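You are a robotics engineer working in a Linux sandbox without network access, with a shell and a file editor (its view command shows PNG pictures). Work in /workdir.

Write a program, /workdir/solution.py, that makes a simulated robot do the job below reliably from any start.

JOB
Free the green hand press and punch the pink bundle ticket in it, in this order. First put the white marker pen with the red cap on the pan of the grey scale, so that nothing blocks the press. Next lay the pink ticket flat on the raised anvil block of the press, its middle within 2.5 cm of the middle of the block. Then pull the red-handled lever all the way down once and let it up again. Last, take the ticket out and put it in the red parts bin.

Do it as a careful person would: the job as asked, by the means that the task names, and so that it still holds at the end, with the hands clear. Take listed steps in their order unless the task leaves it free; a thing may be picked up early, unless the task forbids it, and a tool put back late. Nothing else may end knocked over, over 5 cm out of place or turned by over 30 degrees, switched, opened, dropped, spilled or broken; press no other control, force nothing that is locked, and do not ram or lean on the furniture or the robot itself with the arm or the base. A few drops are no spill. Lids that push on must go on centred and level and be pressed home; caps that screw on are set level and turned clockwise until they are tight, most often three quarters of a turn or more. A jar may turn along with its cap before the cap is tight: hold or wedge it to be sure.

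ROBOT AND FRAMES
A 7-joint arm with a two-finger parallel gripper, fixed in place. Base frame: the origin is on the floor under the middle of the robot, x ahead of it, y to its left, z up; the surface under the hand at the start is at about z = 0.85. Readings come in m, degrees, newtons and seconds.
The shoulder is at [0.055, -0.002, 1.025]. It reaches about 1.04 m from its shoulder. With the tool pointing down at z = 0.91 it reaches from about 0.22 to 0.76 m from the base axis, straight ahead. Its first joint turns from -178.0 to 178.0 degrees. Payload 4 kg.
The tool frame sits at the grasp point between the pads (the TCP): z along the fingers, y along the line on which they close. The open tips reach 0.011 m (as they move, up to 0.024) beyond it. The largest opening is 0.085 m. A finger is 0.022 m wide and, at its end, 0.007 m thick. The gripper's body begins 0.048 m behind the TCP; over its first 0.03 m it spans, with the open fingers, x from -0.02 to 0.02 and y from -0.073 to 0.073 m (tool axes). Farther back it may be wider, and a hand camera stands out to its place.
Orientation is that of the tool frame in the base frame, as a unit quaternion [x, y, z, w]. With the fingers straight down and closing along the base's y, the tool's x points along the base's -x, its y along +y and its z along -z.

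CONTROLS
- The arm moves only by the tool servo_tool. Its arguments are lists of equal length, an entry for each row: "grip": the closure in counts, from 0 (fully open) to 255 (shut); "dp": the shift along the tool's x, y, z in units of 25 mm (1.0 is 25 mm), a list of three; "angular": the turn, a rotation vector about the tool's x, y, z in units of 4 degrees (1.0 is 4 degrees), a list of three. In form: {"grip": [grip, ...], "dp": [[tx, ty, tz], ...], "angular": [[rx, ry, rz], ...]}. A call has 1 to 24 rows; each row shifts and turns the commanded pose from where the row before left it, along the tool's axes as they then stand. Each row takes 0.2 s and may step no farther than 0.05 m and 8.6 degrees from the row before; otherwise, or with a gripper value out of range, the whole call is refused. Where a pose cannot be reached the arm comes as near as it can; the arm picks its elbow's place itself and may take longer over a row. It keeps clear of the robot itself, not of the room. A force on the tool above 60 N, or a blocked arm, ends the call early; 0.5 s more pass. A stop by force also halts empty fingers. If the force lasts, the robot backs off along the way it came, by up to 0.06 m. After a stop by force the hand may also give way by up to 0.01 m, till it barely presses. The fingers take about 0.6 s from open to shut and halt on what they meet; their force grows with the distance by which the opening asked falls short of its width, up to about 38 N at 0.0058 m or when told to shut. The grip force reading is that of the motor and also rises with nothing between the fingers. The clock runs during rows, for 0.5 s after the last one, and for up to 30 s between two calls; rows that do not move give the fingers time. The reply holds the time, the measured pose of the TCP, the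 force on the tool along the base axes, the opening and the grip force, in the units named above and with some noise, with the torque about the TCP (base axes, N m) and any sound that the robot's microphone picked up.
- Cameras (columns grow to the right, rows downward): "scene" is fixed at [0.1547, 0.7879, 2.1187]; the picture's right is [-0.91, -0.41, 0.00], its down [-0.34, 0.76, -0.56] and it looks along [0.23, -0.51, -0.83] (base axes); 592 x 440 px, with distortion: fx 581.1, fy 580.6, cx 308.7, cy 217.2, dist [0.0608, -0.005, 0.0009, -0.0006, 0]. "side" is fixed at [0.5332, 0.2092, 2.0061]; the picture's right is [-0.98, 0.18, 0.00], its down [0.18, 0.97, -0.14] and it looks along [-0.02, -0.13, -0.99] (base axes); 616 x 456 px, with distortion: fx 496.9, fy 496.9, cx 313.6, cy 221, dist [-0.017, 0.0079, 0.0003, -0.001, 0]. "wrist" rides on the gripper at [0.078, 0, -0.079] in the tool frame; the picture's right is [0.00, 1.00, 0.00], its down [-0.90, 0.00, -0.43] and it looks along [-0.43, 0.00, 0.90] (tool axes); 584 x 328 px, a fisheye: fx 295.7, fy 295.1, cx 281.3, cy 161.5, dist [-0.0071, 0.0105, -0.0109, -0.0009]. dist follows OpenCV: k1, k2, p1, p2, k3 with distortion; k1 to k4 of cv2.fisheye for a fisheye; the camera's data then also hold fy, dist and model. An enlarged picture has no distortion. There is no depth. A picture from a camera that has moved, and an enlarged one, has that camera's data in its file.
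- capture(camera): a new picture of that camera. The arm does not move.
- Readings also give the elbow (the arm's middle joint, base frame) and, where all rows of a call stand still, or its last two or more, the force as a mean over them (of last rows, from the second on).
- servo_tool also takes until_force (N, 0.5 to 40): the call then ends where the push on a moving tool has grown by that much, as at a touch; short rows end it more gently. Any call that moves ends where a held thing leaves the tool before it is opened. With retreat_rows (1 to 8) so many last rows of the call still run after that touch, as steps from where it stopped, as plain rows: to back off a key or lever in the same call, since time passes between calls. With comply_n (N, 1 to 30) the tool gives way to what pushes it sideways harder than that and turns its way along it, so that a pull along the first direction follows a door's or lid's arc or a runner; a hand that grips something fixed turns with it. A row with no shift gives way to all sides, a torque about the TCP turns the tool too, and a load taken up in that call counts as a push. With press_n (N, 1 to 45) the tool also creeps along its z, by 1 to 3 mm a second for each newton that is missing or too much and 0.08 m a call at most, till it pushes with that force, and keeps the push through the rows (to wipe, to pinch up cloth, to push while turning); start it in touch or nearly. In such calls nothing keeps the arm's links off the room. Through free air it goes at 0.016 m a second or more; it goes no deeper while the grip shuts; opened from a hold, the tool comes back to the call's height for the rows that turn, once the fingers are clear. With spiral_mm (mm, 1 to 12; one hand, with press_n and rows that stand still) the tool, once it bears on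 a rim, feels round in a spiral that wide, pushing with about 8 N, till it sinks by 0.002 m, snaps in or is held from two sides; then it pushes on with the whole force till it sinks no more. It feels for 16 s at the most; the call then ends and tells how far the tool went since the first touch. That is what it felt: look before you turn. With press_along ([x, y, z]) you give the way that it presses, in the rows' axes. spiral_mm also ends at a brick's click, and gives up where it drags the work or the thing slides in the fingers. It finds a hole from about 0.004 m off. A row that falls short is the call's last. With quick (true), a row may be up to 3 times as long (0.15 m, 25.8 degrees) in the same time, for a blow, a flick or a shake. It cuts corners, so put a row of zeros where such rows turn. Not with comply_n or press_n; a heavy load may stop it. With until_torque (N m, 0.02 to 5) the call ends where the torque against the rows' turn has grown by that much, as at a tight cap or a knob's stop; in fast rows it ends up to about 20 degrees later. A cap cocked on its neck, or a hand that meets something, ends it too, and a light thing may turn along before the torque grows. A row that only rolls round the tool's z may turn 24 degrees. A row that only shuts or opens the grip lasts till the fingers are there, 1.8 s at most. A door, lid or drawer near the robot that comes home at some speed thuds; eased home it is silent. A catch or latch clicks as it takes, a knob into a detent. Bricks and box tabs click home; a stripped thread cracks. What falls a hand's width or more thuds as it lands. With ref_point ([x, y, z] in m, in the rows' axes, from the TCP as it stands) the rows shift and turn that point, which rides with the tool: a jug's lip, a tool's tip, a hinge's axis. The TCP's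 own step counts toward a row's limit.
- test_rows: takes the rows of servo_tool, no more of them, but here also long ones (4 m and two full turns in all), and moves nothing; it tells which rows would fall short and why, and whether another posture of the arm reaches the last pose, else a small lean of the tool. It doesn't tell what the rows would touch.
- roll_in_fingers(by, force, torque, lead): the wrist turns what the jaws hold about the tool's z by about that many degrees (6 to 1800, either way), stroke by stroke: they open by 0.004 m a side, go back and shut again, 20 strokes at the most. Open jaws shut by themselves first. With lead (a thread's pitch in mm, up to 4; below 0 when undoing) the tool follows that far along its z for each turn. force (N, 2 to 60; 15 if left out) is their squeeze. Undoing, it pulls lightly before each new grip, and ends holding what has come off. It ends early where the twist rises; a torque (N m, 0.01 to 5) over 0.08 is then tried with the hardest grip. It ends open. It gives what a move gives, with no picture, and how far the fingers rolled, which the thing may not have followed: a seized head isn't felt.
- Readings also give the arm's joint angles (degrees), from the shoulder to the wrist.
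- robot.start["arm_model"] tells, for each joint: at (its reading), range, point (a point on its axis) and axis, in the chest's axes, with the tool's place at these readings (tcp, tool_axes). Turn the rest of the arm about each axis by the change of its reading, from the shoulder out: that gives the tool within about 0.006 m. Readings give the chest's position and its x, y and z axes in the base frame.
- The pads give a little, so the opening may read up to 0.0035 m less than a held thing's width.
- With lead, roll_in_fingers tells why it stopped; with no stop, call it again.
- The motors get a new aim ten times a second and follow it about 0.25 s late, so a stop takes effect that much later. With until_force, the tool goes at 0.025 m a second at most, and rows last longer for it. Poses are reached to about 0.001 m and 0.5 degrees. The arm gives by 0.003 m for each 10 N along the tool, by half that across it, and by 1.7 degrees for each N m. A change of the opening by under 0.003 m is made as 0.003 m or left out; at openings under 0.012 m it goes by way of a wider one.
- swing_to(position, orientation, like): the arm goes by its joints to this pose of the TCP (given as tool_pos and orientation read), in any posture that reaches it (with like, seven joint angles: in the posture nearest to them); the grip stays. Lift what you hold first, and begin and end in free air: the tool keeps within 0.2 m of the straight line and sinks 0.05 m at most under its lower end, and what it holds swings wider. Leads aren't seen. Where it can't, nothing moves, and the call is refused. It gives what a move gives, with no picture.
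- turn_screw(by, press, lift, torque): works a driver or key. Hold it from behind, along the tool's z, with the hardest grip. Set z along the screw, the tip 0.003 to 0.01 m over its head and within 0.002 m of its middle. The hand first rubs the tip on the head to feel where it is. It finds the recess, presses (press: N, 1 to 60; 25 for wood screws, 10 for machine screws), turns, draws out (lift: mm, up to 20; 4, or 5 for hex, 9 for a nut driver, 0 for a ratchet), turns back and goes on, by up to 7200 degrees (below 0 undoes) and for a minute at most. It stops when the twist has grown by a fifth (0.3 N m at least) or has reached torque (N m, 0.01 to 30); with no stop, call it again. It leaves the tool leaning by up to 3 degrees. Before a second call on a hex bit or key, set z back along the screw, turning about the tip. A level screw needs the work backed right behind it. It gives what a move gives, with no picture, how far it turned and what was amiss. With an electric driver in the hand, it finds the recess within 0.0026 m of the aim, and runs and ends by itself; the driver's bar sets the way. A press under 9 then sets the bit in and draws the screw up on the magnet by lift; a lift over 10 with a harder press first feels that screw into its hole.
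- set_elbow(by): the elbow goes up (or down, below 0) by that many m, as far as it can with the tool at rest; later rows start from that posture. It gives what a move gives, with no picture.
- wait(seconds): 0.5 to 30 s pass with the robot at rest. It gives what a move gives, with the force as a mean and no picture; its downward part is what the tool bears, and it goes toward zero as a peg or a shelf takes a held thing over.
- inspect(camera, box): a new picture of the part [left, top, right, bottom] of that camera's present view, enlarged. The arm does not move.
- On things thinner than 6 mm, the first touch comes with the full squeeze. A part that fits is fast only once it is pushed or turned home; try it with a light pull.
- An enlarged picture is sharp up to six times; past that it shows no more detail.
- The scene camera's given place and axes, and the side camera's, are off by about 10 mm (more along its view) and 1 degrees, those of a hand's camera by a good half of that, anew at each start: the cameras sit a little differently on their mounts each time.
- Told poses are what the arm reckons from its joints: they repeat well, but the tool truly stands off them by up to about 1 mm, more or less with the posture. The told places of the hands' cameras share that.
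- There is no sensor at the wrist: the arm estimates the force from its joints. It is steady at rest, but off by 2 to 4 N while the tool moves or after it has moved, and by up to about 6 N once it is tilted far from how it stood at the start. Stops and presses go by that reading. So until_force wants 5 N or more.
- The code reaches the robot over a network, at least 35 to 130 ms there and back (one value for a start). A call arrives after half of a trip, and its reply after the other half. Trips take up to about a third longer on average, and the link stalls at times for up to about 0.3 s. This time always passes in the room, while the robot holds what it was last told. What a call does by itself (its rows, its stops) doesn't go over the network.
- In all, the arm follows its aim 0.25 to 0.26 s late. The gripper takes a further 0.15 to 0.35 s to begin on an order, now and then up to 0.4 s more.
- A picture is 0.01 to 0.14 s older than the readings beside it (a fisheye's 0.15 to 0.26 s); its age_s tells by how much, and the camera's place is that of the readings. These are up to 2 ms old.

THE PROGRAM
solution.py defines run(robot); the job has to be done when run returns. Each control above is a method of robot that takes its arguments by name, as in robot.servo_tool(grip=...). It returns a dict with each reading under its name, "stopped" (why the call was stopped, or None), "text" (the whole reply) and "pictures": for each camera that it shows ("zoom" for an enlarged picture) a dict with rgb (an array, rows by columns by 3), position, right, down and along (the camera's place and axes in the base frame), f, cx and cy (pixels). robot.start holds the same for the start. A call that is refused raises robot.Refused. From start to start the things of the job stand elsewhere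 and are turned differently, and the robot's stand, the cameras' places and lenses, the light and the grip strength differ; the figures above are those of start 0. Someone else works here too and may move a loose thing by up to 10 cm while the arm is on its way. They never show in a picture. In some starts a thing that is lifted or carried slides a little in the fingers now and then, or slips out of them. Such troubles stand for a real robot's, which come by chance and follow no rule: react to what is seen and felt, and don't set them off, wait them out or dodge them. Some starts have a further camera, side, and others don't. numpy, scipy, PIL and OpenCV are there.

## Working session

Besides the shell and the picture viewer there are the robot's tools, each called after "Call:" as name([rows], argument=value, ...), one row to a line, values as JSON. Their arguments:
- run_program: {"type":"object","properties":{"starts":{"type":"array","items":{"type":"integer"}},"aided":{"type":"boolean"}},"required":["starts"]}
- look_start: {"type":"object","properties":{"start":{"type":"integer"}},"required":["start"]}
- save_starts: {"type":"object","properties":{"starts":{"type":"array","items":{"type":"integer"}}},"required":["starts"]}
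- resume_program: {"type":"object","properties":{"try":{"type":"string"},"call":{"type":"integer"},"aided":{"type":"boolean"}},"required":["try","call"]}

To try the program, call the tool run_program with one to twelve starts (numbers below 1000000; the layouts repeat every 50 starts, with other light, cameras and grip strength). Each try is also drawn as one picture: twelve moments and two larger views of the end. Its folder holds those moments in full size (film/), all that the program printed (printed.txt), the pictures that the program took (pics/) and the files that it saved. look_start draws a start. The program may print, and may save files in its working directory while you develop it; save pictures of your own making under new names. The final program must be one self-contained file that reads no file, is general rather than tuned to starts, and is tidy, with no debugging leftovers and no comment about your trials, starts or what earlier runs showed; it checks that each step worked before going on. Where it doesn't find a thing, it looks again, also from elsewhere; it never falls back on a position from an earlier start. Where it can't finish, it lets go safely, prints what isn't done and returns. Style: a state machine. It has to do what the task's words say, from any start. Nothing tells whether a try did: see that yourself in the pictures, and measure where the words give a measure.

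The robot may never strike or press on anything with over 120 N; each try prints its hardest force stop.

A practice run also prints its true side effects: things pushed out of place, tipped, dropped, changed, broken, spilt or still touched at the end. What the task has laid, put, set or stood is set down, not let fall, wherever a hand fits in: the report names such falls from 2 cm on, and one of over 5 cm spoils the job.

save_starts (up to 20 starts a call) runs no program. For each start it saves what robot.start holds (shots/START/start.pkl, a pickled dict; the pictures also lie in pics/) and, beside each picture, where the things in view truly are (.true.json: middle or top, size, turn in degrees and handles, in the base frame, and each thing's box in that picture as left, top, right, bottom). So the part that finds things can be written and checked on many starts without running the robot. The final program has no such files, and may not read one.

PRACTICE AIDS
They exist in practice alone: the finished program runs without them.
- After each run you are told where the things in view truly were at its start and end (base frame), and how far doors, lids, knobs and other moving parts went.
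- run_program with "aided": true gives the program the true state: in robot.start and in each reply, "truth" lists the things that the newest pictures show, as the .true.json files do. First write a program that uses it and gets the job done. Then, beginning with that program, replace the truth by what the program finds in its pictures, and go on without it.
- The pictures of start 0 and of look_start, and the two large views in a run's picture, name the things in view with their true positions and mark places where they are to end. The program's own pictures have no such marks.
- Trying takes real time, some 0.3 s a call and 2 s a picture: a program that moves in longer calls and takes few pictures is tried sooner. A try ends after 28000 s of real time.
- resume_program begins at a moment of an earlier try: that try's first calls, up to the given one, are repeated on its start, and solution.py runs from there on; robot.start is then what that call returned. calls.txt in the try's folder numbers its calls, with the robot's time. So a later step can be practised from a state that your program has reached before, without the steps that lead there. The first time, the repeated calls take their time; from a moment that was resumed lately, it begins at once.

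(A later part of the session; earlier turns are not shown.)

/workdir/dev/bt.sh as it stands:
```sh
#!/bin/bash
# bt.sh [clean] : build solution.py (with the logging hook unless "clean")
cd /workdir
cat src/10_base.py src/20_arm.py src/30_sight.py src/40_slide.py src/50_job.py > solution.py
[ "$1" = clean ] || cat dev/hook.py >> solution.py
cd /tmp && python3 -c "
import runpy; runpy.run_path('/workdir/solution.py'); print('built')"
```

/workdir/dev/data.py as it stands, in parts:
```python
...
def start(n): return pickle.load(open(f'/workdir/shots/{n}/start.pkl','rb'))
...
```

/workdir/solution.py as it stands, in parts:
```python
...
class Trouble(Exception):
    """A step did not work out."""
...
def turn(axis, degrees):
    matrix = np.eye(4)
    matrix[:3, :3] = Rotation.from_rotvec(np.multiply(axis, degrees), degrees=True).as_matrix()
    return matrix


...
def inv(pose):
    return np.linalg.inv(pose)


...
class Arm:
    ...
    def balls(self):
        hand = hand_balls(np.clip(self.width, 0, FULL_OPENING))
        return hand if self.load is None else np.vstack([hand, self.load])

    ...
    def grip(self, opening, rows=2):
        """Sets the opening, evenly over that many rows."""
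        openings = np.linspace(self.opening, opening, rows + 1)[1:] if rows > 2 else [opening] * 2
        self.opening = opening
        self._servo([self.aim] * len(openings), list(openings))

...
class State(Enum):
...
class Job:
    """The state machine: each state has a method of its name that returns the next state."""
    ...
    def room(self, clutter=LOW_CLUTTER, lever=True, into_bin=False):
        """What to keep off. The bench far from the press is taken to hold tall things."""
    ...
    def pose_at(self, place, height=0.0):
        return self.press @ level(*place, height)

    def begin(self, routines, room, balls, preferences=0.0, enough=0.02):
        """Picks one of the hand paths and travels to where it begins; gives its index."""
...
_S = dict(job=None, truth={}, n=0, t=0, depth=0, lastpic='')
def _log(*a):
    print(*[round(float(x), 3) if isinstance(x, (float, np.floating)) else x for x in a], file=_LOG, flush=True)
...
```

View /workdir/runs/021_start26/film.png

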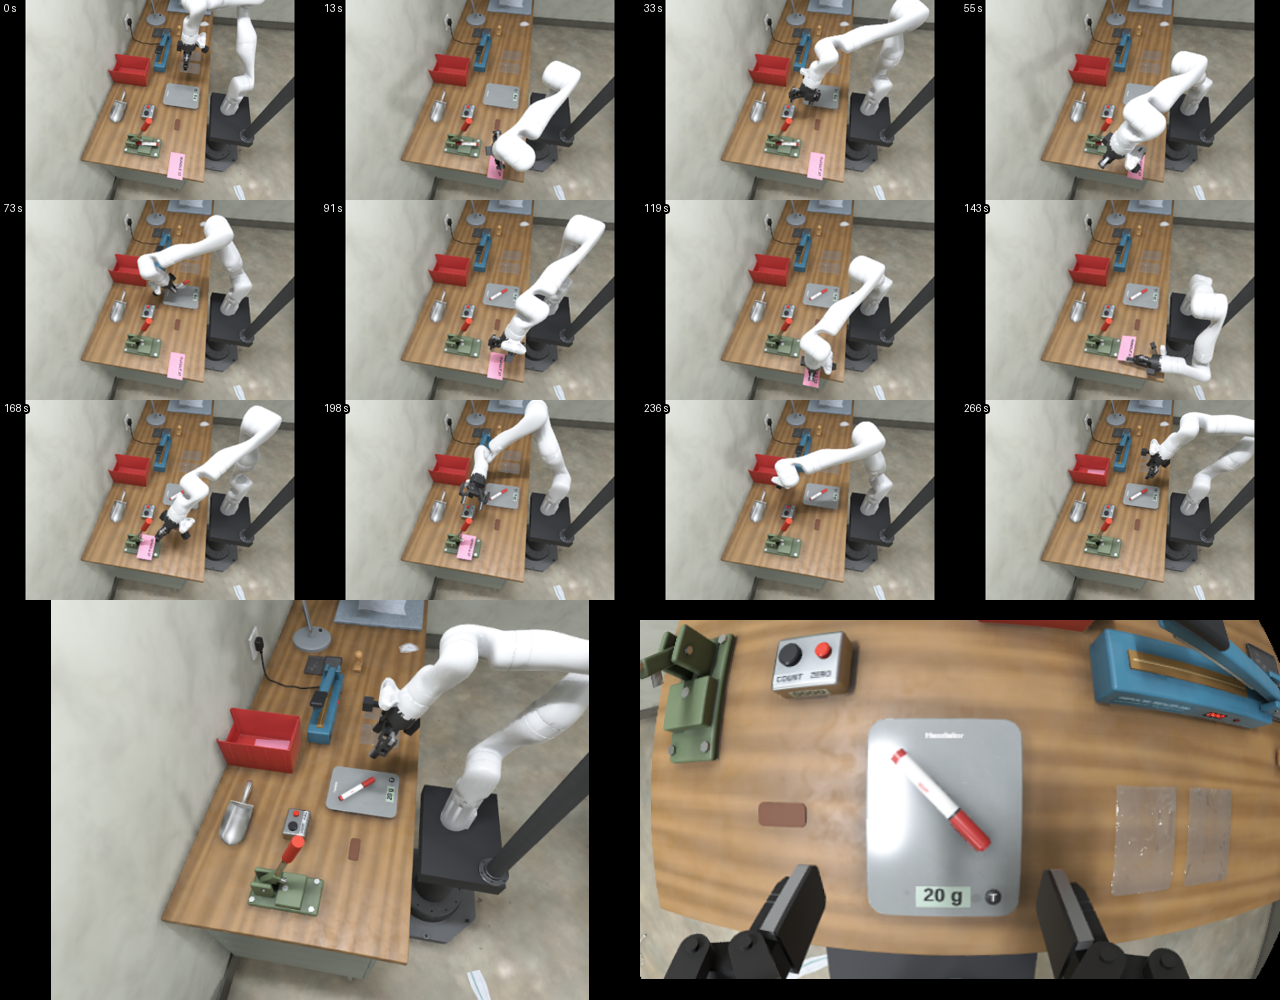

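```bash
cd /workdir && for s in 26 31 37; do grep "pic" runs/021_start$s/log.txt | tail -4 | cut -c1-140; done; cat > dev/pendrops.py <<'EOF'
# ======== dev: let the pen go on purpose, to practise the recovery
_place = Job.place_pen
def _rng(j):
    if 'rng' not in _S: _S['rng'] = np.random.default_rng(int(np.sum(j.arm.robot.start['pictures']['wrist']['rgb'], dtype=np.int64)))
    return _S['rng']
def _drop_pen(self):
    _S['drops'] = _S.get('drops', 0) + 1
    if _S['drops'] > 3: return _place(self)
    r = _rng(self); _S['job'] = self; _S['state'] = 'place_pen'; _log('STATE place_pen call', _S['n'], 'DROP')
    if _S['drops'] == 1 and r.uniform() < 0.5:
        _log('TROUBLE deliberate drop at once')
    else:
        spot = [(-0.13, 0.0), (-0.12, -0.1), (-0.08, -0.18), (-0.16, -0.17), (-0.15, -0.27)][r.integers(5)] + r.uniform(-0.03, 0.03, 2)
        pitch = r.uniform(-20, 20); h = r.uniform(0.09, 0.16)
        routines = [[self.pose_at((*spot, yaw), h) @ turn(Y, pitch) @ inv(self.in_hand)] for yaw in r.uniform(-180, 180, 8)]
        self.begin(routines, self.room(0), self.arm.balls())
        _log('TROUBLE deliberate drop at', spot * 1000, round(h, 2), round(pitch))
    self.arm.grip(0.03); self.arm.load = None
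    raise Trouble('deliberate')
Job.place_pen = _drop_pen
_ft = Job.find_ticket
def _stop(self):
    _log('STATE find_ticket (stop here)'); return State.DONE
Job.find_ticket = _stop
EOF
dev/bt.sh && cat dev/pendrops.py >> solution.py
```

```text
  pic 116 #133 wrist t 218.4 pen [-145 -357   27] -135/18 | ticket [-24  10  41] 90/0
  pic 126 #144 wrist t 239.1 pen [-145 -357   27] -135/18 | ticket [ 216 -414  299] -171/111 hand [61.1 -1.2 30.1]
  pic 135 #154 wrist t 259.8 
  pic 139 #159 wrist t 265.6 
  pic 104 #120 wrist t 202.6 pen [-151 -358   27] -45/18 | ticket [-26   9  41] 89/0
  pic 117 #134 wrist t 227.5 pen [-151 -358   27] -45/18 | ticket [ 118 -353  298] -172/111 hand [61.4 -1.9 30.1]
  pic 126 #144 wrist t 248.8 
  pic 129 #148 wrist t 252.8 
  pic 110 #126 wrist t 208.4 pen [-150 -354   27] -136/18 | ticket [-26  10  41] 89/0
  pic 122 #139 wrist t 230.6 pen [-150 -354   27] -136/18 | ticket [  92 -428  299] -85/110 hand [62.7 -1.6 29. ]
  pic 132 #150 wrist t 252.2 
  pic 135 #154 wrist t 255.6 
built
```

Call:
run_program(starts=[38,39,1,16,23,27], aided=true)

```text
start 38: the program ran to its end; ended at 215 s after 137 calls; force stops 0; side effects: marker was dropped, not set down; picture: runs/022_start38/film.png
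truly, at the start (base frame, m): marker pen middle [0.638, -0.173, 0.907], turned -44.0 degrees; bench scale pan top [0.293, -0.335, 0.868], turned -135.0 degrees; bundle ticket middle [0.439, 0.018, 0.851], turned 45.0 degrees; snap press anvil top [0.651, -0.185, 0.89], turned -135.0 degrees; snap press lever middle [0.645, -0.178, 1.046], turned to -55.0 degrees (shut -55.0, open 0.0); packed bin middle [0.367, -0.695, 0.912], turned 140.0 degrees; leather tab middle [0.421, -0.181, 0.852], turned -135.0 degrees; bench scale middle [0.28, -0.322, 0.859], turned -135.0 degrees; count key middle [0.538, -0.327, 0.897], slid to -0.0 (shut 0.0, open 0.005)
truly, at the end (base frame, m): marker pen middle [0.286, -0.341, 0.878], turned -4.0 degrees; bench scale pan top [0.284, -0.34, 0.868], turned -139.0 degrees; bundle ticket middle [0.439, 0.018, 0.851], turned 45.0 degrees; snap press anvil top [0.651, -0.185, 0.89], turned -135.0 degrees; snap press lever middle [0.645, -0.178, 1.046], turned to -55.0 degrees (shut -55.0, open 0.0); packed bin middle [0.367, -0.695, 0.912], turned 140.0 degrees; bench scale middle [0.272, -0.327, 0.859], turned -139.0 degrees; bench scale tare button middle [0.174, -0.298, 0.869], slid to -0.0 (shut 0.0, open 0.002); zero key middle [0.508, -0.358, 0.897], slid to -0.0 (shut 0.0, open 0.005); leather tab middle [0.426, -0.178, 0.852], turned -135.0 degrees; tally counter middle [0.52, -0.337, 0.871], turned -135.0 degrees; count key middle [0.538, -0.327, 0.897], slid to -0.0 (shut 0.0, open 0.005); poly bag middle [0.077, -0.487, 0.85], its own corners [[0.061, -0.4, 0.85], [-0.01, -0.471, 0.851], [0.089, -0.57, 0.85], [0.16, -0.499, 0.85]], 100% lying open; sealer arm middle [0.191, -0.666, 0.985], turned to -16.0 degrees (shut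 -16.0, open 0.0); bag sealer middle [0.167, -0.69, 0.9], turned -135.0 degrees; parts scoop middle [0.634, -0.478, 0.871], turned -135.0 degrees
truly, parts that move: snap press lever turns from -55 (shut) to 0 (open) degrees: -55 at the start, -55 to -55 on the way, -55 at the end; count key slides from 0 (shut) to 5 (open) mm: -0 at the start, -0 to -0 on the way, -0 at the end; zero key slides from 0 (shut) to 5 (open) mm: -0 at the start, -0 to -0 on the way, -0 at the end; bench scale tare button slides from 0 (shut) to 2 (open) mm: -0 at the start, -0 to -0 on the way, -0 at the end; sealer arm turns from -16 (shut) to 0 (open) degrees: -16 at the start, -16 to -16 on the way, -16 at the end
PLACE_PEN: deliberate
PLACE_PEN: deliberate
PICK_PEN: the fingers did not get the pen
PICK_PEN: the fingers did not get the pen
PICK_PEN: the fingers did not get the pen
PLACE_PEN: deliberate
Not done: the ticket is not punched
Not done: the ticket is not in the bin

start 39: the program ran to its end; ended at 128 s after 71 calls; force stops 0; side effects: marker was dropped, not set down; picture: runs/022_start39/film.png
truly, at the start (base frame, m): marker pen middle [0.523, 0.329, 0.907], turned 1.0 degrees; bench scale pan top [0.394, -0.03, 0.868], turned -90.0 degrees; bundle ticket middle [0.406, 0.343, 0.851], turned 90.0 degrees; snap press anvil top [0.541, 0.33, 0.89], turned -90.0 degrees; snap press lever middle [0.532, 0.33, 1.046], turned to -55.0 degrees (shut -55.0, open 0.0); packed bin middle [0.613, -0.08, 0.912], turned 90.0 degrees; bench scale middle [0.376, -0.03, 0.859], turned -90.0 degrees; bench scale tare button middle [0.29, -0.085, 0.869], slid to -0.0 (shut 0.0, open 0.002); zero key middle [0.562, 0.106, 0.897], slid to -0.0 (shut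 0.0, open 0.005); leather tab middle [0.376, 0.17, 0.852], turned -90.0 degrees; count key middle [0.562, 0.149, 0.897], slid to -0.0 (shut 0.0, open 0.005); tally counter middle [0.556, 0.13, 0.871], turned -90.0 degrees; poly bag middle [0.349, -0.29, 0.85], its own corners [[0.276, -0.24, 0.85], [0.276, -0.34, 0.851], [0.416, -0.34, 0.85], [0.416, -0.24, 0.85]], 100% lying open; sealer arm middle [0.556, -0.336, 0.985], turned to -16.0 degrees (shut -16.0, open 0.0)
truly, at the end (base frame, m): marker pen middle [0.377, -0.037, 0.877], turned -98.0 degrees; bench scale pan top [0.394, -0.03, 0.868], turned -90.0 degrees; bundle ticket middle [0.406, 0.343, 0.851], turned 90.0 degrees; snap press anvil top [0.541, 0.33, 0.89], turned -90.0 degrees; snap press lever middle [0.532, 0.33, 1.046], turned to -55.0 degrees (shut -55.0, open 0.0); packed bin middle [0.613, -0.08, 0.912], turned 90.0 degrees; bench scale tare button middle [0.29, -0.085, 0.869], slid to -0.0 (shut 0.0, open 0.002); bench scale middle [0.376, -0.03, 0.859], turned -90.0 degrees; zero key middle [0.562, 0.106, 0.897], slid to -0.0 (shut 0.0, open 0.005); poly bag middle [0.349, -0.29, 0.85], its own corners [[0.276, -0.24, 0.85], [0.276, -0.34, 0.851], [0.416, -0.34, 0.85], [0.416, -0.24, 0.85]], 100% lying open; leather tab middle [0.377, 0.171, 0.852], turned -91.0 degrees; sealer arm middle [0.556, -0.336, 0.985], turned to -16.0 degrees (shut -16.0, open 0.0); count key middle [0.562, 0.149, 0.897], slid to -0.0 (shut 0.0, open 0.005); tally counter middle [0.556, 0.13, 0.871], turned -90.0 degrees; bag sealer middle [0.556, -0.37, 0.9], turned -90.0 degrees; poly bag middle [0.349, -0.415, 0.85], its own corners [[0.276, -0.365, 0.85], [0.276, -0.465, 0.851], [0.416, -0.465, 0.85], [0.416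, -0.365, 0.85]], 100% lying open
truly, parts that move: snap press lever turns from -55 (shut) to 0 (open) degrees: -55 at the start, -55 to -55 on the way, -55 at the end; bench scale tare button slides from 0 (shut) to 2 (open) mm: -0 at the start, -0 to -0 on the way, -0 at the end; zero key slides from 0 (shut) to 5 (open) mm: -0 at the start, -0 to -0 on the way, -0 at the end; count key slides from 0 (shut) to 5 (open) mm: -0 at the start, -0 to -0 on the way, -0 at the end; sealer arm turns from -16 (shut) to 0 (open) degrees: -16 at the start, -16 to -16 on the way, -16 at the end
PLACE_PEN: deliberate
PLACE_PEN: deliberate
PICK_PEN: the fingers did not get the pen
Not done: the ticket is not punched
Not done: the ticket is not in the bin

start 1: the program ran to its end; ended at 147 s after 92 calls; force stops 0; side effects: none; picture: runs/022_start1/film.png
truly, at the start (base frame, m): marker pen middle [0.523, 0.379, 0.907], turned 1.0 degrees; bench scale pan top [0.394, 0.02, 0.868], turned -90.0 degrees; bundle ticket middle [0.299, 0.308, 0.851], turned 90.0 degrees; snap press anvil top [0.541, 0.38, 0.89], turned -90.0 degrees; snap press lever middle [0.532, 0.38, 1.046], turned to -55.0 degrees (shut -55.0, open 0.0); packed bin middle [0.613, -0.03, 0.912], turned 90.0 degrees; bench scale middle [0.376, 0.02, 0.859], turned -90.0 degrees; bench scale tare button middle [0.29, -0.035, 0.869], slid to -0.0 (shut 0.0, open 0.002); zero key middle [0.562, 0.156, 0.897], slid to -0.0 (shut 0.0, open 0.005); sealer arm middle [0.556, -0.286, 0.985], turned to -16.0 degrees (shut -16.0, open 0.0); poly bag middle [0.349, -0.24, 0.85], its own corners [[0.276, -0.19, 0.85], [0.276, -0.29, 0.851], [0.416, -0.29, 0.85], [0.416, -0.19,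 0.85]], 100% lying open; leather tab middle [0.376, 0.22, 0.852], turned -90.0 degrees; count key middle [0.562, 0.199, 0.897], slid to -0.0 (shut 0.0, open 0.005); tally counter middle [0.556, 0.18, 0.871], turned -90.0 degrees; bag sealer middle [0.556, -0.32, 0.9], turned -90.0 degrees
truly, at the end (base frame, m): marker pen middle [0.396, 0.021, 0.876], turned -135.0 degrees; bench scale pan top [0.394, 0.02, 0.868], turned -90.0 degrees; bundle ticket middle [0.3, 0.308, 0.851], turned 90.0 degrees; snap press anvil top [0.541, 0.38, 0.89], turned -90.0 degrees; snap press lever middle [0.532, 0.38, 1.046], turned to -55.0 degrees (shut -55.0, open 0.0); packed bin middle [0.613, -0.03, 0.912], turned 90.0 degrees; bench scale middle [0.376, 0.02, 0.859], turned -90.0 degrees; bench scale tare button middle [0.29, -0.035, 0.869], slid to -0.0 (shut 0.0, open 0.002); zero key middle [0.562, 0.156, 0.897], slid to -0.0 (shut 0.0, open 0.005); leather tab middle [0.376, 0.22, 0.852], turned -90.0 degrees; tally counter middle [0.556, 0.18, 0.871], turned -90.0 degrees; count key middle [0.562, 0.199, 0.897], slid to -0.0 (shut 0.0, open 0.005); poly bag middle [0.349, -0.24, 0.85], its own corners [[0.276, -0.19, 0.85], [0.276, -0.29, 0.851], [0.416, -0.29, 0.85], [0.416, -0.19, 0.85]], 100% lying open; sealer arm middle [0.556, -0.286, 0.985], turned to -16.0 degrees (shut -16.0, open 0.0); bag sealer middle [0.556, -0.32, 0.9], turned -90.0 degrees; parts scoop middle [0.736, 0.16, 0.871], turned -90.0 degrees
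truly, parts that move: snap press lever turns from -55 (shut) to 0 (open) degrees: -55 at the start, -55 to -55 on the way, -55 at the end; bench scale tare button slides from 0 (shut) to 2 (open) mm: -0 at the start, -0 to -0 on the way, -0 at the end; zero key slides from 0 (shut) to 5 (open) mm: -0 at the start, -0 to -0 on the way, -0 at the end; sealer arm turns from -16 (shut) to 0 (open) degrees: -16 at the start, -16 to -16 on the way, -16 at the end; count key slides from 0 (shut) to 5 (open) mm: -0 at the start, -0 to -0 on the way, -0 at the end
PLACE_PEN: deliberate
PLACE_PEN: deliberate
PLACE_PEN: deliberate
Not done: the ticket is not punched
Not done: the ticket is not in the bin

start 16: the program ran to its end; ended at 150 s after 93 calls; force stops 0; side effects: marker was dropped, not set down; picture: runs/022_start16/film.png
truly, at the start (base frame, m): marker pen middle [0.579, -0.523, 0.907], turned -89.0 degrees; bench scale pan top [0.22, -0.394, 0.868], turned 180.0 degrees; bundle ticket middle [0.65, -0.351, 0.851], turned 0.0 degrees; snap press anvil top [0.58, -0.541, 0.89], turned 180.0 degrees; snap press lever middle [0.58, -0.532, 1.046], turned to -55.0 degrees (shut -55.0, open 0.0); packed bin middle [0.029, -0.73, 0.912], turned 84.0 degrees
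truly, at the end (base frame, m): marker pen middle [0.219, -0.394, 0.878], turned -135.0 degrees; bench scale pan top [0.22, -0.394, 0.868], turned -180.0 degrees; bundle ticket middle [0.649, -0.351, 0.851], turned 0.0 degrees; snap press anvil top [0.58, -0.541, 0.89], turned 180.0 degrees; snap press lever middle [0.58, -0.532, 1.046], turned to -55.0 degrees (shut -55.0, open 0.0); packed bin middle [0.029, -0.73, 0.912], turned 84.0 degrees; bench scale middle [0.22, -0.376, 0.859], turned -180.0 degrees; bench scale tare button middle [0.165, -0.29, 0.869], slid to -0.0 (shut 0.0, open 0.002); zero key middle [0.356, -0.562, 0.897], slid to -0.0 (shut 0.0, open 0.005); leather tab middle [0.408, -0.359, 0.852], turned -163.0 degrees; tally counter middle [0.38, -0.556, 0.871], turned 180.0 degrees; count key middle [0.399, -0.562, 0.897], slid to -0.0 (shut 0.0, open 0.005); poly bag middle [-0.04, -0.349, 0.85], its own corners [[0.01, -0.276, 0.85], [-0.09, -0.276, 0.851], [-0.09, -0.416, 0.85], [0.01, -0.416, 0.85]], 100% lying open; top left drawer unit drawer middle [0.349, -0.463, 0.729], slid to 0.0 (shut 0.0, open 0.475); sealer arm middle [-0.086, -0.556, 0.985], turned to -16.0 degrees (shut -16.0, open 0.0); bag sealer middle [-0.12, -0.556, 0.9], turned 180.0 degrees
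truly, parts that move: snap press lever turns from -55 (shut) to 0 (open) degrees: -55 at the start, -55 to -55 on the way, -55 at the end; count key slides from 0 (shut) to 5 (open) mm: -0 at the start, -0 to -0 on the way, -0 at the end; zero key slides from 0 (shut) to 5 (open) mm: -0 at the start, -0 to -0 on the way, -0 at the end; top left drawer unit drawer slides from 0 (shut) to 475 (open) mm: 0 at the start, 0 to 0 on the way, 0 at the end; bench scale tare button slides from 0 (shut) to 2 (open) mm: -0 at the start, -0 to -0 on the way, -0 at the end; sealer arm turns from -16 (shut) to 0 (open) degrees: -16 at the start, -16 to -16 on the way, -16 at the end; second left drawer unit drawer slides from 0 (shut) to 475 (open) mm: 0 at the start, 0 to 0 on the way, 0 at the end
PLACE_PEN: deliberate
PLACE_PEN: deliberate
PLACE_PEN: deliberate
Not done: the ticket is not punched
Not done: the ticket is not in the bin

start 23: the program ran to its end; ended at 189 s after 112 calls; force stops 0; side effects: marker was dropped, not set down; picture: runs/022_start23/film.png
truly, at the start (base frame, m): marker pen middle [0.429, -0.473, 0.907], turned -89.0 degrees; bench scale pan top [0.07, -0.344, 0.868], turned 180.0 degrees; bundle ticket middle [0.351, -0.256, 0.851], turned 0.0 degrees; snap press anvil top [0.43, -0.491, 0.89], turned 180.0 degrees; snap press lever middle [0.43, -0.482, 1.046], turned to -55.0 degrees (shut -55.0, open 0.0); packed bin middle [0.039, -0.55, 0.912], turned -94.0 degrees; leather tab middle [0.27, -0.326, 0.852], turned -180.0 degrees
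truly, at the end (base frame, m): marker pen middle [0.072, -0.345, 0.876], turned -134.0 degrees; bench scale pan top [0.07, -0.344, 0.868], turned 180.0 degrees; bundle ticket middle [0.345, -0.247, 0.851], turned 1.0 degrees; snap press anvil top [0.43, -0.491, 0.89], turned 180.0 degrees; snap press lever middle [0.43, -0.482, 1.046], turned to -55.0 degrees (shut -55.0, open 0.0); packed bin middle [0.039, -0.55, 0.912], turned -94.0 degrees; bench scale middle [0.07, -0.326, 0.859], turned 180.0 degrees; bench scale tare button middle [0.015, -0.24, 0.869], slid to -0.0 (shut 0.0, open 0.002); zero key middle [0.206, -0.512, 0.897], slid to -0.0 (shut 0.0, open 0.005); leather tab middle [0.27, -0.326, 0.852], turned 180.0 degrees; tally counter middle [0.23, -0.506, 0.871], turned 180.0 degrees; count key middle [0.249, -0.512, 0.897], slid to -0.0 (shut 0.0, open 0.005); top left drawer unit drawer middle [0.199, -0.413, 0.729], slid to 0.0 (shut 0.0, open 0.475); poly bag middle [-0.19, -0.299, 0.85], its own corners [[-0.14, -0.226, 0.85], [-0.24, -0.226, 0.851], [-0.24, -0.366, 0.85], [-0.14, -0.366, 0.85]], 100% lying open; sealer arm middle [-0.236, -0.506, 0.985], turned to -16.0 degrees (shut -16.0, open 0.0); parts scoop middle [0.21, -0.686, 0.871], turned 180.0 degrees
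truly, parts that move: snap press lever turns from -55 (shut) to 0 (open) degrees: -55 at the start, -55 to -55 on the way, -55 at the end; count key slides from 0 (shut) to 5 (open) mm: -0 at the start, -0 to -0 on the way, -0 at the end; zero key slides from 0 (shut) to 5 (open) mm: -0 at the start, -0 to -0 on the way, -0 at the end; bench scale tare button slides from 0 (shut) to 2 (open) mm: -0 at the start, -0 to -0 on the way, -0 at the end; top left drawer unit drawer slides from 0 (shut) to 475 (open) mm: 0 at the start, 0 to 0 on the way, 0 at the end; sealer arm turns from -16 (shut) to 0 (open) degrees: -16 at the start, -16 to -16 on the way, -16 at the end; second left drawer unit drawer slides from 0 (shut) to 475 (open) mm: 0 at the start, 0 to 0 on the way, 0 at the end
PLACE_PEN: deliberate
PLACE_PEN: deliberate
PICK_PEN: what the hand held slipped out of the fingers
PICK_PEN: the fingers did not get the pen
PLACE_PEN: there is no room for the hand
Not done: the ticket is not punched
Not done: the ticket is not in the bin

start 27: the program ran to its end; ended at 196 s after 123 calls; force stops 0; side effects: marker was dropped, not set down; picture: runs/022_start27/film.png
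truly, at the start (base frame, m): marker pen middle [0.709, -0.102, 0.907], turned -44.0 degrees; bench scale pan top [0.363, -0.264, 0.868], turned -135.0 degrees; bundle ticket middle [0.417, -0.059, 0.851], turned 45.0 degrees; snap press anvil top [0.722, -0.114, 0.89], turned -135.0 degrees; snap press lever middle [0.716, -0.108, 1.046], turned to -55.0 degrees (shut -55.0, open 0.0); packed bin middle [0.482, -0.455, 0.912], turned 45.0 degrees; leather tab middle [0.492, -0.11, 0.852], turned -135.0 degrees; count key middle [0.609, -0.257, 0.897], slid to -0.0 (shut 0.0, open 0.005); tally counter middle [0.591, -0.266, 0.871], turned -135.0 degrees; zero key middle [0.578, -0.287, 0.897], slid to -0.0 (shut 0.0, open 0.005)
truly, at the end (base frame, m): marker pen middle [0.413, -0.171, 0.858], turned -51.0 degrees; bench scale pan top [0.363, -0.265, 0.868], turned -135.0 degrees; bundle ticket middle [0.42, -0.056, 0.851], turned 46.0 degrees; snap press anvil top [0.722, -0.114, 0.89], turned -135.0 degrees; snap press lever middle [0.716, -0.108, 1.046], turned to -55.0 degrees (shut -55.0, open 0.0); packed bin middle [0.482, -0.455, 0.912], turned 45.0 degrees; bench scale middle [0.351, -0.252, 0.859], turned -135.0 degrees; leather tab middle [0.488, -0.113, 0.852], turned -136.0 degrees; zero key middle [0.578, -0.287, 0.897], slid to -0.0 (shut 0.0, open 0.005); count key middle [0.609, -0.257, 0.897], slid to -0.0 (shut 0.0, open 0.005); tally counter middle [0.591, -0.266, 0.871], turned -135.0 degrees; bench scale tare button middle [0.251, -0.23, 0.869], slid to -0.0 (shut 0.0, open 0.002); parts scoop middle [0.704, -0.407, 0.871], turned -135.0 degrees; poly bag middle [0.148, -0.416, 0.85], its own corners [[0.132, -0.33, 0.85], [0.061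, -0.4, 0.851], [0.16, -0.499, 0.85], [0.231, -0.428, 0.85]], 100% lying open
truly, parts that move: snap press lever turns from -55 (shut) to 0 (open) degrees: -55 at the start, -55 to -55 on the way, -55 at the end; count key slides from 0 (shut) to 5 (open) mm: -0 at the start, -0 to -0 on the way, -0 at the end; zero key slides from 0 (shut) to 5 (open) mm: -0 at the start, -0 to -0 on the way, -0 at the end; bench scale tare button slides from 0 (shut) to 2 (open) mm: -0 at the start, -0 to -0 on the way, -0 at the end; sealer arm turns from -16 (shut) to 0 (open) degrees: -16 at the start, -16 to -16 on the way, -16 at the end
PLACE_PEN: deliberate
PLACE_PEN: deliberate
PICK_PEN: the fingers did not get the pen
PICK_PEN: the fingers did not get the pen
PICK_PEN: the fingers did not get the pen
PICK_PEN: the fingers did not get the pen
PICK_PEN: the fingers did not get the pen
Not done: the pen is not on the scale's pan
Not done: the ticket is not punched
Not done: the ticket is not in the bin
```

```bash
cd /workdir; wc -l src/*; cat src/10_base.py src/20_arm.py
```

```text
  132 src/10_base.py
  295 src/20_arm.py
  416 src/30_sight.py
  114 src/40_slide.py
  633 src/50_job.py
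 1590 total
"""Frees the hand press, punches the bundle ticket in it and puts the ticket in the bin.

Poses are 4x4 matrices in the robot's base frame, lengths are in metres and angles in degrees.
The press frame has its origin on the bench under the die, x toward the back of the press,
y to its left and z up.
"""
from collections import Counter, namedtuple
from enum import Enum, auto
from itertools import product

import cv2
import numpy as np
from scipy import ndimage
from scipy.spatial import ConvexHull
from scipy.spatial.transform import Rotation

BENCH_Z, LOW_CLUTTER, TALL_CLUTTER = 0.85, 0.06, 0.21
FULL_OPENING = 0.085
X, Y, Z = np.eye(3)

# Shapes of the things, each in its own frame; a block is (lowest corner, highest corner).
PRESS_BASE = (-0.095, -0.05, 0.0), (0.095, 0.05, 0.016)
PRESS_ANVIL = (-0.051, -0.045, 0.0), (0.019, 0.045, 0.040)
PRESS_CHEEKS = [((0.022, y - 0.006, 0.0), (0.078, y + 0.006, 0.096)) for y in (-0.021, 0.021)]
PRESS_BOLTS = [((-0.084, y - 0.007, 0.0), (-0.07, y + 0.007, 0.026)) for y in (-0.038, 0.038)]
ANVIL_TOP = PRESS_ANVIL[1][2]
ANVIL_MIDDLE = np.mean(PRESS_ANVIL, axis=0)[:2]

LEVER_PIVOT = np.array([0.045, 0.0, 0.075])
LEVER_REST, LEVER_TRAVEL, LEVER_LENGTH, LEVER_GRIP = 67.6, 55.0, 0.28, 0.245

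PEN_HALF, PEN_RADIUS = 0.0675, 0.009
PEN_CAP, PEN_BODY, PEN_PLUG = (((a, -0.008, 0.0), (b, 0.008, 0.0)) for a, b in (
    (-PEN_HALF, -0.022), (-0.018, 0.058), (0.06, PEN_HALF)))

TICKET_HALF, TICKET_THICKNESS = np.array([0.038, 0.0635]), 0.002
TICKET_BLOCK = (*-TICKET_HALF, -TICKET_THICKNESS / 2), (*TICKET_HALF, TICKET_THICKNESS / 2)

SCALE_TOP = (-0.1075, -0.0825, 0.009), (0.1075, 0.0825, 0.018)
SCALE_DISPLAY = (-0.1, -0.03, 0.0), (-0.072, 0.03, 0.018)
SCALE_KEY = (-0.096, -0.065, 0.0), (-0.076, -0.045, 0.03)
PAN_MIDDLE, PAN_HALF = np.array([0.018, 0.0, 0.018]), 0.07

BIN_HALF, BIN_HEIGHT, BIN_FRONT, BIN_FLOOR = np.array([0.1175, 0.075]), 0.125, 0.073, 0.004
BIN_BOTTOM, BIN_BLOCK = (((*-BIN_HALF, 0.0), (*BIN_HALF, z)) for z in (BIN_FLOOR, BIN_HEIGHT))


class Trouble(Exception):
    """A step did not work out."""


# ---------------------------------------------------------------- geometry

def unit(vector):
    vector = np.asarray(vector, float)
    return vector / np.linalg.norm(vector, axis=-1, keepdims=True)


def shift(*offset):
    matrix = np.eye(4)
    matrix[:3, 3] = np.ravel(offset)
    return matrix


def turn(axis, degrees):
    matrix = np.eye(4)
    matrix[:3, :3] = Rotation.from_rotvec(np.multiply(axis, degrees), degrees=True).as_matrix()
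    return matrix


def frame(position, z, x):
    """The pose at `position` with this z axis and an x axis as near to `x` as can be."""
    z = unit(z)
    x = unit(x - z * np.dot(x, z))
    matrix = shift(position)
    matrix[:3, :3] = np.column_stack([x, np.cross(z, x), z])
    return matrix


def level(x, y, yaw, z=BENCH_Z):
    return shift(x, y, z) @ turn(Z, yaw)


def yaw_of(pose):
    return np.degrees(np.arctan2(pose[1, 0], pose[0, 0]))


def tilt_of(pose):
    return np.degrees(np.arccos(np.clip(pose[2, 2], -1, 1)))


def wrap(angle, period=180.0):
    return (angle + period / 2) % period - period / 2


def inv(pose):
    return np.linalg.inv(pose)


def carry(pose, points):
    return np.asarray(points, float) @ np.swapaxes(pose[..., :3, :3], -1, -2) + (
        pose[:3, 3] if pose.ndim == 2 else pose[..., None, :3, 3])


def gap(a, b):
    """Distance and angle between two poses."""
    angle = Rotation.from_matrix(a[:3, :3].T @ b[:3, :3]).magnitude()
    return np.linalg.norm(a[:3, 3] - b[:3, 3]), np.degrees(angle)


def blend(a, b, share):
    spin = Rotation.from_matrix(a[:3, :3].T @ b[:3, :3]).as_rotvec(degrees=True)
    pose = a @ turn(spin, share)
    pose[:3, 3] += share * (b[:3, 3] - a[:3, 3])
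    return pose


def subdivide(poses, step, degrees):
    """Poses along the given ones, the first left out, none too far from the one before."""
    fine = []
    for a, b in zip(poses, poses[1:]):
        distance, angle = gap(a, b)
        count = max(1, int(np.ceil(max(distance / step, angle / degrees))))
        fine += [blend(a, b, (i + 1) / count) for i in range(count)]
    return fine


def lever_pose(pulled):
    """Frame of the lever in the press frame: origin on the pivot, x along the lever."""
    return shift(LEVER_PIVOT) @ turn(Y, LEVER_REST - pulled - 180)


# ---------------------------------------------------------------- the arm and the room round it

def fingertip(opening):
    """How far the fingertips reach beyond the TCP."""
    return np.sqrt(0.057 ** 2 - (opening / 2 - 0.005) ** 2) - 0.0325


def finger_balls(opening):
    """Balls (x, y, z, radius in the tool frame) that cover the two fingers."""
    bend = np.radians(46 * (1 - opening / FULL_OPENING))
    knuckle = np.array([0.0216 + 0.0315 * np.cos(bend) + 0.0038 * np.sin(bend),
                        0.0315 * np.sin(bend) - 0.0038 * np.cos(bend) - 0.0836])
    tip, half = fingertip(opening), opening / 2
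    joint = np.array([half + 0.016, tip - 0.046])
    balls = [(x, half + 0.004, tip - 0.004, 0.004) for x in (-0.007, 0.007)]
    balls += [(x, half + 0.005, tip - 0.02, 0.005) for x in (-0.007, 0.007)]
    balls += [(0, *place, 0.018) for place in (joint, knuckle, (joint + knuckle) / 2)]
    return np.vstack([balls, np.multiply(balls, (1, -1, 1, 1))])


WRIST_BALLS = np.array([
    (0, 0, -0.085, 0.04), (0, 0, -0.125, 0.04), (0, 0, -0.17, 0.045), (0, 0, -0.22, 0.046),
    (0, 0, -0.27, 0.05), (0, 0, -0.31, 0.06), (0.084, 0, -0.091, 0.022), (0.06, 0, -0.115, 0.012),
    (0.066, -0.025, -0.158, 0.024), (0.066, 0.025, -0.158, 0.024), (-0.052, 0, -0.125, 0.03)])


def hand_balls(opening):
    return np.vstack([finger_balls(opening), WRIST_BALLS])


class Room:
    """Blocks that the robot has to keep off."""

    def __init__(self, blocks):
        self.blocks = [(inv(pose @ shift(np.mean(block, axis=0))), np.ptp(block, axis=0) / 2)
                       for pose, block in blocks]

    def clearance(self, centres, radii):
        """Least free distance of each set of balls."""
        least = np.inf
        for into, half in self.blocks:
            beyond = np.abs(carry(into, centres)) - half
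            distance = (np.linalg.norm(np.maximum(beyond, 0), axis=-1)
                        + np.minimum(beyond.max(axis=-1), 0))
            least = np.minimum(least, (distance - radii).min(axis=-1))
        return least

    def hand_clearance(self, tools, balls):
        return self.clearance(carry(np.asarray(tools), balls[:, :3]), balls[:, 3])


class Kinematics:
    """The arm's chain; every method takes many postures at once."""

    def __init__(self, start):
        model, chest = start["arm_model"], shift(start["chest position"])
        chest[:3, :3] = np.transpose(start["chest axes"])
        self.zero, self.limits = np.array(model["at"]), np.array(model["range"])
        self.points = carry(chest, model["point"])
        self.axes = unit(model["axis"] @ chest[:3, :3].T)
        self.tool = chest @ frame(model["tcp"], model["tool_axes"][2], model["tool_axes"][0])

    def forward(self, joints):
        """Tool poses, and a point on and the direction of each joint's axis."""
        angles = np.radians(joints - self.zero)
        link = np.tile(np.eye(4), (len(joints), 1, 1))
        points, axes = [], []
        for angle, point, axis in zip(angles.T, self.points, self.axes):
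            points.append(link[:, :3, :3] @ point + link[:, :3, 3])
            axes.append(link[:, :3, :3] @ axis)
            step = np.tile(np.eye(4), (len(joints), 1, 1))
            step[:, :3, :3] = Rotation.from_rotvec(np.outer(angle, axis)).as_matrix()
            step[:, :3, 3] = point - step[:, :3, :3] @ point
            link = link @ step
        return link @ self.tool, np.stack(points, 1), np.stack(axes, 1)

    def solve(self, goals, joints, rounds, centring=0.0):
        """Postures near `joints` that reach the goals, and by how much each one misses."""
        middle, half = self.limits.mean(axis=1), np.ptp(self.limits, axis=1) / 2
        for left in range(rounds, 0, -1):
            tools, points, axes = self.forward(joints)
            spin = Rotation.from_matrix(goals[:, :3, :3] @ tools[:, :3, :3].swapaxes(1, 2))
            error = np.hstack([goals[:, :3, 3] - tools[:, :3, 3], 0.3 * spin.as_rotvec()])
            slopes = np.dstack([np.cross(axes, tools[:, None, :3, 3] - points), 0.3 * axes])
            jacobian = slopes.swapaxes(1, 2)
            inverse = slopes @ np.linalg.inv(jacobian @ slopes + 2e-4 * np.eye(6))
            wish = -centring * (left > 6) * ((joints - middle) / half)[..., None] ** 5
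            change = (wish + inverse @ (error[..., None] - jacobian @ wish))[..., 0]
            change *= 0.4 / np.maximum(0.4, np.abs(change).max(axis=1, keepdims=True))
            joints = np.clip(joints + np.degrees(change), *self.limits.T)
        return joints, np.linalg.norm(error, axis=1)

    def margin(self, joints):
        return np.minimum(joints - self.limits[:, 0], self.limits[:, 1] - joints).min(axis=-1)

    def clearance(self, joints, room, balls=None):
        """Free distance of the upper arm and forearm, and of the hand if its balls are given."""
        tools, points, _ = self.forward(joints)
        shares = np.linspace(0.25, 1, 4)[:, None]
        links = [points[:, None, a] + shares * (points[:, None, b] - points[:, None, a])
                 for a, b in ((1, 3), (3, 5))]
        least = room.clearance(np.hstack(links), 0.06)
        return least if balls is None else np.minimum(least, room.hand_clearance(tools, balls))


class Unreachable(Trouble):
    """The arm cannot get there."""


class Arm:
    """Moves the hand: short ways in rows, long ways by swings along a checked route."""

    def __init__(self, robot):
        self.robot = robot
        self.chain = Kinematics(robot.start)
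        self.shoulder = self.chain.points[1]
        self.random = np.random.default_rng(0)
        self.reading = robot.start
        self.aim = self.pose
        self.opening = min(self.width, FULL_OPENING)
        self.load = None

    @property
    def pose(self):
        pose = shift(self.reading["tool_pos"])
        pose[:3, :3] = Rotation.from_quat(self.reading["orientation"]).as_matrix()
        return pose

    @property
    def joints(self):
        return np.array(self.reading["joint angles"], float)

    @property
    def force(self):
        return np.array(self.reading["wrist_force"], float)

    @property
    def width(self):
        return self.reading["grip_width"]

    def balls(self):
        hand = hand_balls(np.clip(self.width, 0, FULL_OPENING))
        return hand if self.load is None else np.vstack([hand, self.load])

    def _servo(self, poses, openings, **options):
        """Sends one row for each pose; tells whether the rows were cut short."""
        for first in range(0, len(poses), 24):
            part = poses[first:first + 24]
            steps = [inv(a) @ b for a, b in zip([self.aim] + part, part)]
            self.reading = self.robot.servo_tool(
                grip=[round(255 * max(0, 1 - o / FULL_OPENING)) for o in openings[first:first + 24]],
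                dp=[(s[:3, 3] / 0.025).tolist() for s in steps],
                angular=[(Rotation.from_matrix(s[:3, :3]).as_rotvec(degrees=True) / 4).tolist()
                         for s in steps], **options)
            self.aim = self.pose if self.reading["stopped"] else part[-1]
            if self.reading["stopped"]:
                self._mind_load()
                return True
        return False

    def _mind_load(self):
        if self.load is not None and "left the tool" in (self.reading["stopped"] or ""):
            self.load = None
            raise Trouble("what the hand held slipped out of the fingers")

    def follow(self, poses, step=0.03, degrees=7.0, settle=0, **options):
        """Goes along the poses in rows; tells whether something stopped it."""
        rows = [self.aim] * settle + subdivide([self.aim, *poses], step, degrees)
        return self._servo(rows, [self.opening] * len(rows), **options)

    def move(self, pose, step=0.03, slack=0.004):
        """Goes straight through free air, and makes sure that it gets there."""
        for _ in range(3):
            stopped = self.follow([pose], step)
            distance, angle = gap(self.pose, pose)
            if not stopped and distance < 0.0015 and angle < 1:
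                return
            self.aim = self.pose
            if np.linalg.norm(self.force) > 25:
                break
        if distance > slack or angle > 500 * slack:
            raise Trouble("the hand did not get where it was sent")

    def touch(self, pose, force=5.0):
        """Creeps toward the pose; tells whether it met something."""
        return self.follow([pose], step=0.003, until_force=force)

    def grip(self, opening, rows=2):
        """Sets the opening, evenly over that many rows."""
        openings = np.linspace(self.opening, opening, rows + 1)[1:] if rows > 2 else [opening] * 2
        self.opening = opening
        self._servo([self.aim] * len(openings), list(openings))

    def choose(self, routines, room, balls, preferences=0.0, enough=0.02):
        """Picks the best of several hand paths (lists of poses); gives its index and first posture.

        A path is good if the hand and arm stay clear, and the joints off their limits.
        """
        paths = [np.array([r[0]] + subdivide(r, 0.03, 10)) for r in routines]
        free = np.array([room.hand_clearance(path, balls).min() for path in paths])
        merit = 3 * np.minimum(free, enough) / enough + preferences
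        best = [i for i in np.argsort(-merit)[:24] if free[i] > -0.003]
        if not best:
            raise Unreachable("there is no room for the hand")
        seeds = max(20, 300 // len(best))
        owner = np.repeat(best, seeds)
        goals = np.array([paths[i][0] for i in owner])
        joints = self.random.uniform((-30, 10, -50, 50, -130, -90, -150),
                                     (30, 70, 50, 120, 130, 110, 150), (len(owner), 7))
        wrists = carry(goals, [(0, 0, -0.31)])[:, 0]
        joints[:, 0] += np.degrees(np.arctan2(wrists[:, 1], wrists[:, 0]))
        joints[::seeds] = self.joints
        first, miss = self.chain.solve(goals, joints, 32, centring=0.4)
        joints, margin, clear = first, np.inf, np.inf
        for share in np.linspace(0, 1, 9):
            goals = np.array([paths[i][round(share * (len(paths[i]) - 1))] for i in owner])
            joints, error = self.chain.solve(goals, joints, 4)
            miss = np.maximum(miss, error)
            margin = np.minimum(margin, self.chain.margin(joints))
            clear = np.minimum(clear, self.chain.clearance(joints, room))
        score = (merit[owner] + 2 * np.sqrt(np.minimum(margin, 25) / 25)
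                 + 2 * np.minimum(clear, 0.05) / 0.05
                 - np.abs(first - self.joints).max(axis=1) / 250
                 - np.abs(first[:, 2]) / 150 - np.abs(first[:, 4]) / 250)
        score[(miss > 0.001) | (margin < 3) | (clear < 0)] = -np.inf
        pick = np.argmax(score)
        if np.isinf(score[pick]):
            raise Unreachable("the arm does not reach there")
        return owner[pick], first[pick]

    def _route(self, goal, room):
        """Postures to swing through so that the arm keeps clear on its way to `goal`."""
        start, balls = self.joints, self.balls()
        ends = self.chain.clearance(np.array([start, goal]), room, balls) - 0.003

        def passable(a, b, need_a, need_b):
            shares = np.linspace(0, 1, 25)
            ways = a[:, None] + shares[:, None] * (b - a)[:, None]
            turned = shares * np.abs(b - a).max(axis=1, keepdims=True)
            need = np.minimum(need_a + 0.0007 * turned, need_b + 0.0007 * turned[:, ::-1])
            free = self.chain.clearance(ways.reshape(-1, 7), room, balls).reshape(need.shape)
            return (free >= np.minimum(need, 0.045)).all(axis=1)

        if passable(start[None], goal[None], *ends)[0]:
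            return [goal]
        for spread in (0, 12, 20, 30, 45):
            vias = start + self.random.uniform(0, 1, (400, 1)) * (goal - start)
            if spread:
                vias += self.random.normal(0, spread, vias.shape)
                vias[:, 1] -= spread / 2
            else:
                raised = self.chain.forward(vias)[0]
                raised[:, :3, 3] += self.random.uniform((-0.1, -0.1, 0), (0.1, 0.1, 0.2), (400, 3))
                vias = self.chain.solve(raised, vias, 5)[0]
            vias = vias[(self.chain.margin(vias) > 10)
                        & (self.chain.clearance(vias, room, balls) > 0.06)]
            detour = np.linalg.norm(vias - start, axis=1) + np.linalg.norm(vias - goal, axis=1)
            vias = vias[np.argsort(detour)[:120]]
            if not len(vias):
                continue
            outward = passable(np.tile(start, (len(vias), 1)), vias, ends[0], 1)
            onward = passable(vias, np.tile(goal, (len(vias), 1)), 1, ends[1])
            if (outward & onward).any():
                return [vias[outward & onward][0], goal]
            pairs = np.array([(a, b) for a in vias[outward][:8] for b in vias[onward][:8]])
            if len(pairs):
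                linked = pairs[passable(pairs[:, 0], pairs[:, 1], 1, 1)]
                if len(linked):
                    return [*linked[0], goal]
        raise Unreachable("there is no clear way there")

    def travel(self, goal, room):
        """Swings to a posture."""
        for _ in range(4):
            try:
                for via in self._route(goal, room):
                    pieces = int(np.abs(via - self.joints).max() // 50) + 1
                    for joints in np.linspace(self.joints, via, pieces + 1)[1:]:
                        self._swing(joints)
                return
            except self.robot.Refused:
                self.follow([shift(0.04 * Z) @ self.pose])
        raise Unreachable("the arm would not swing there")

    def _swing(self, joints):
        pose = self.chain.forward(joints[None])[0][0]
        self.reading = self.robot.swing_to(
            position=pose[:3, 3].tolist(), like=joints.tolist(),
            orientation=Rotation.from_matrix(pose[:3, :3]).as_quat().tolist())
        self.aim = self.pose
        self._mind_load()
        if self.reading["stopped"]:
            raise Trouble("a swing was stopped: " + self.reading["stopped"])
```

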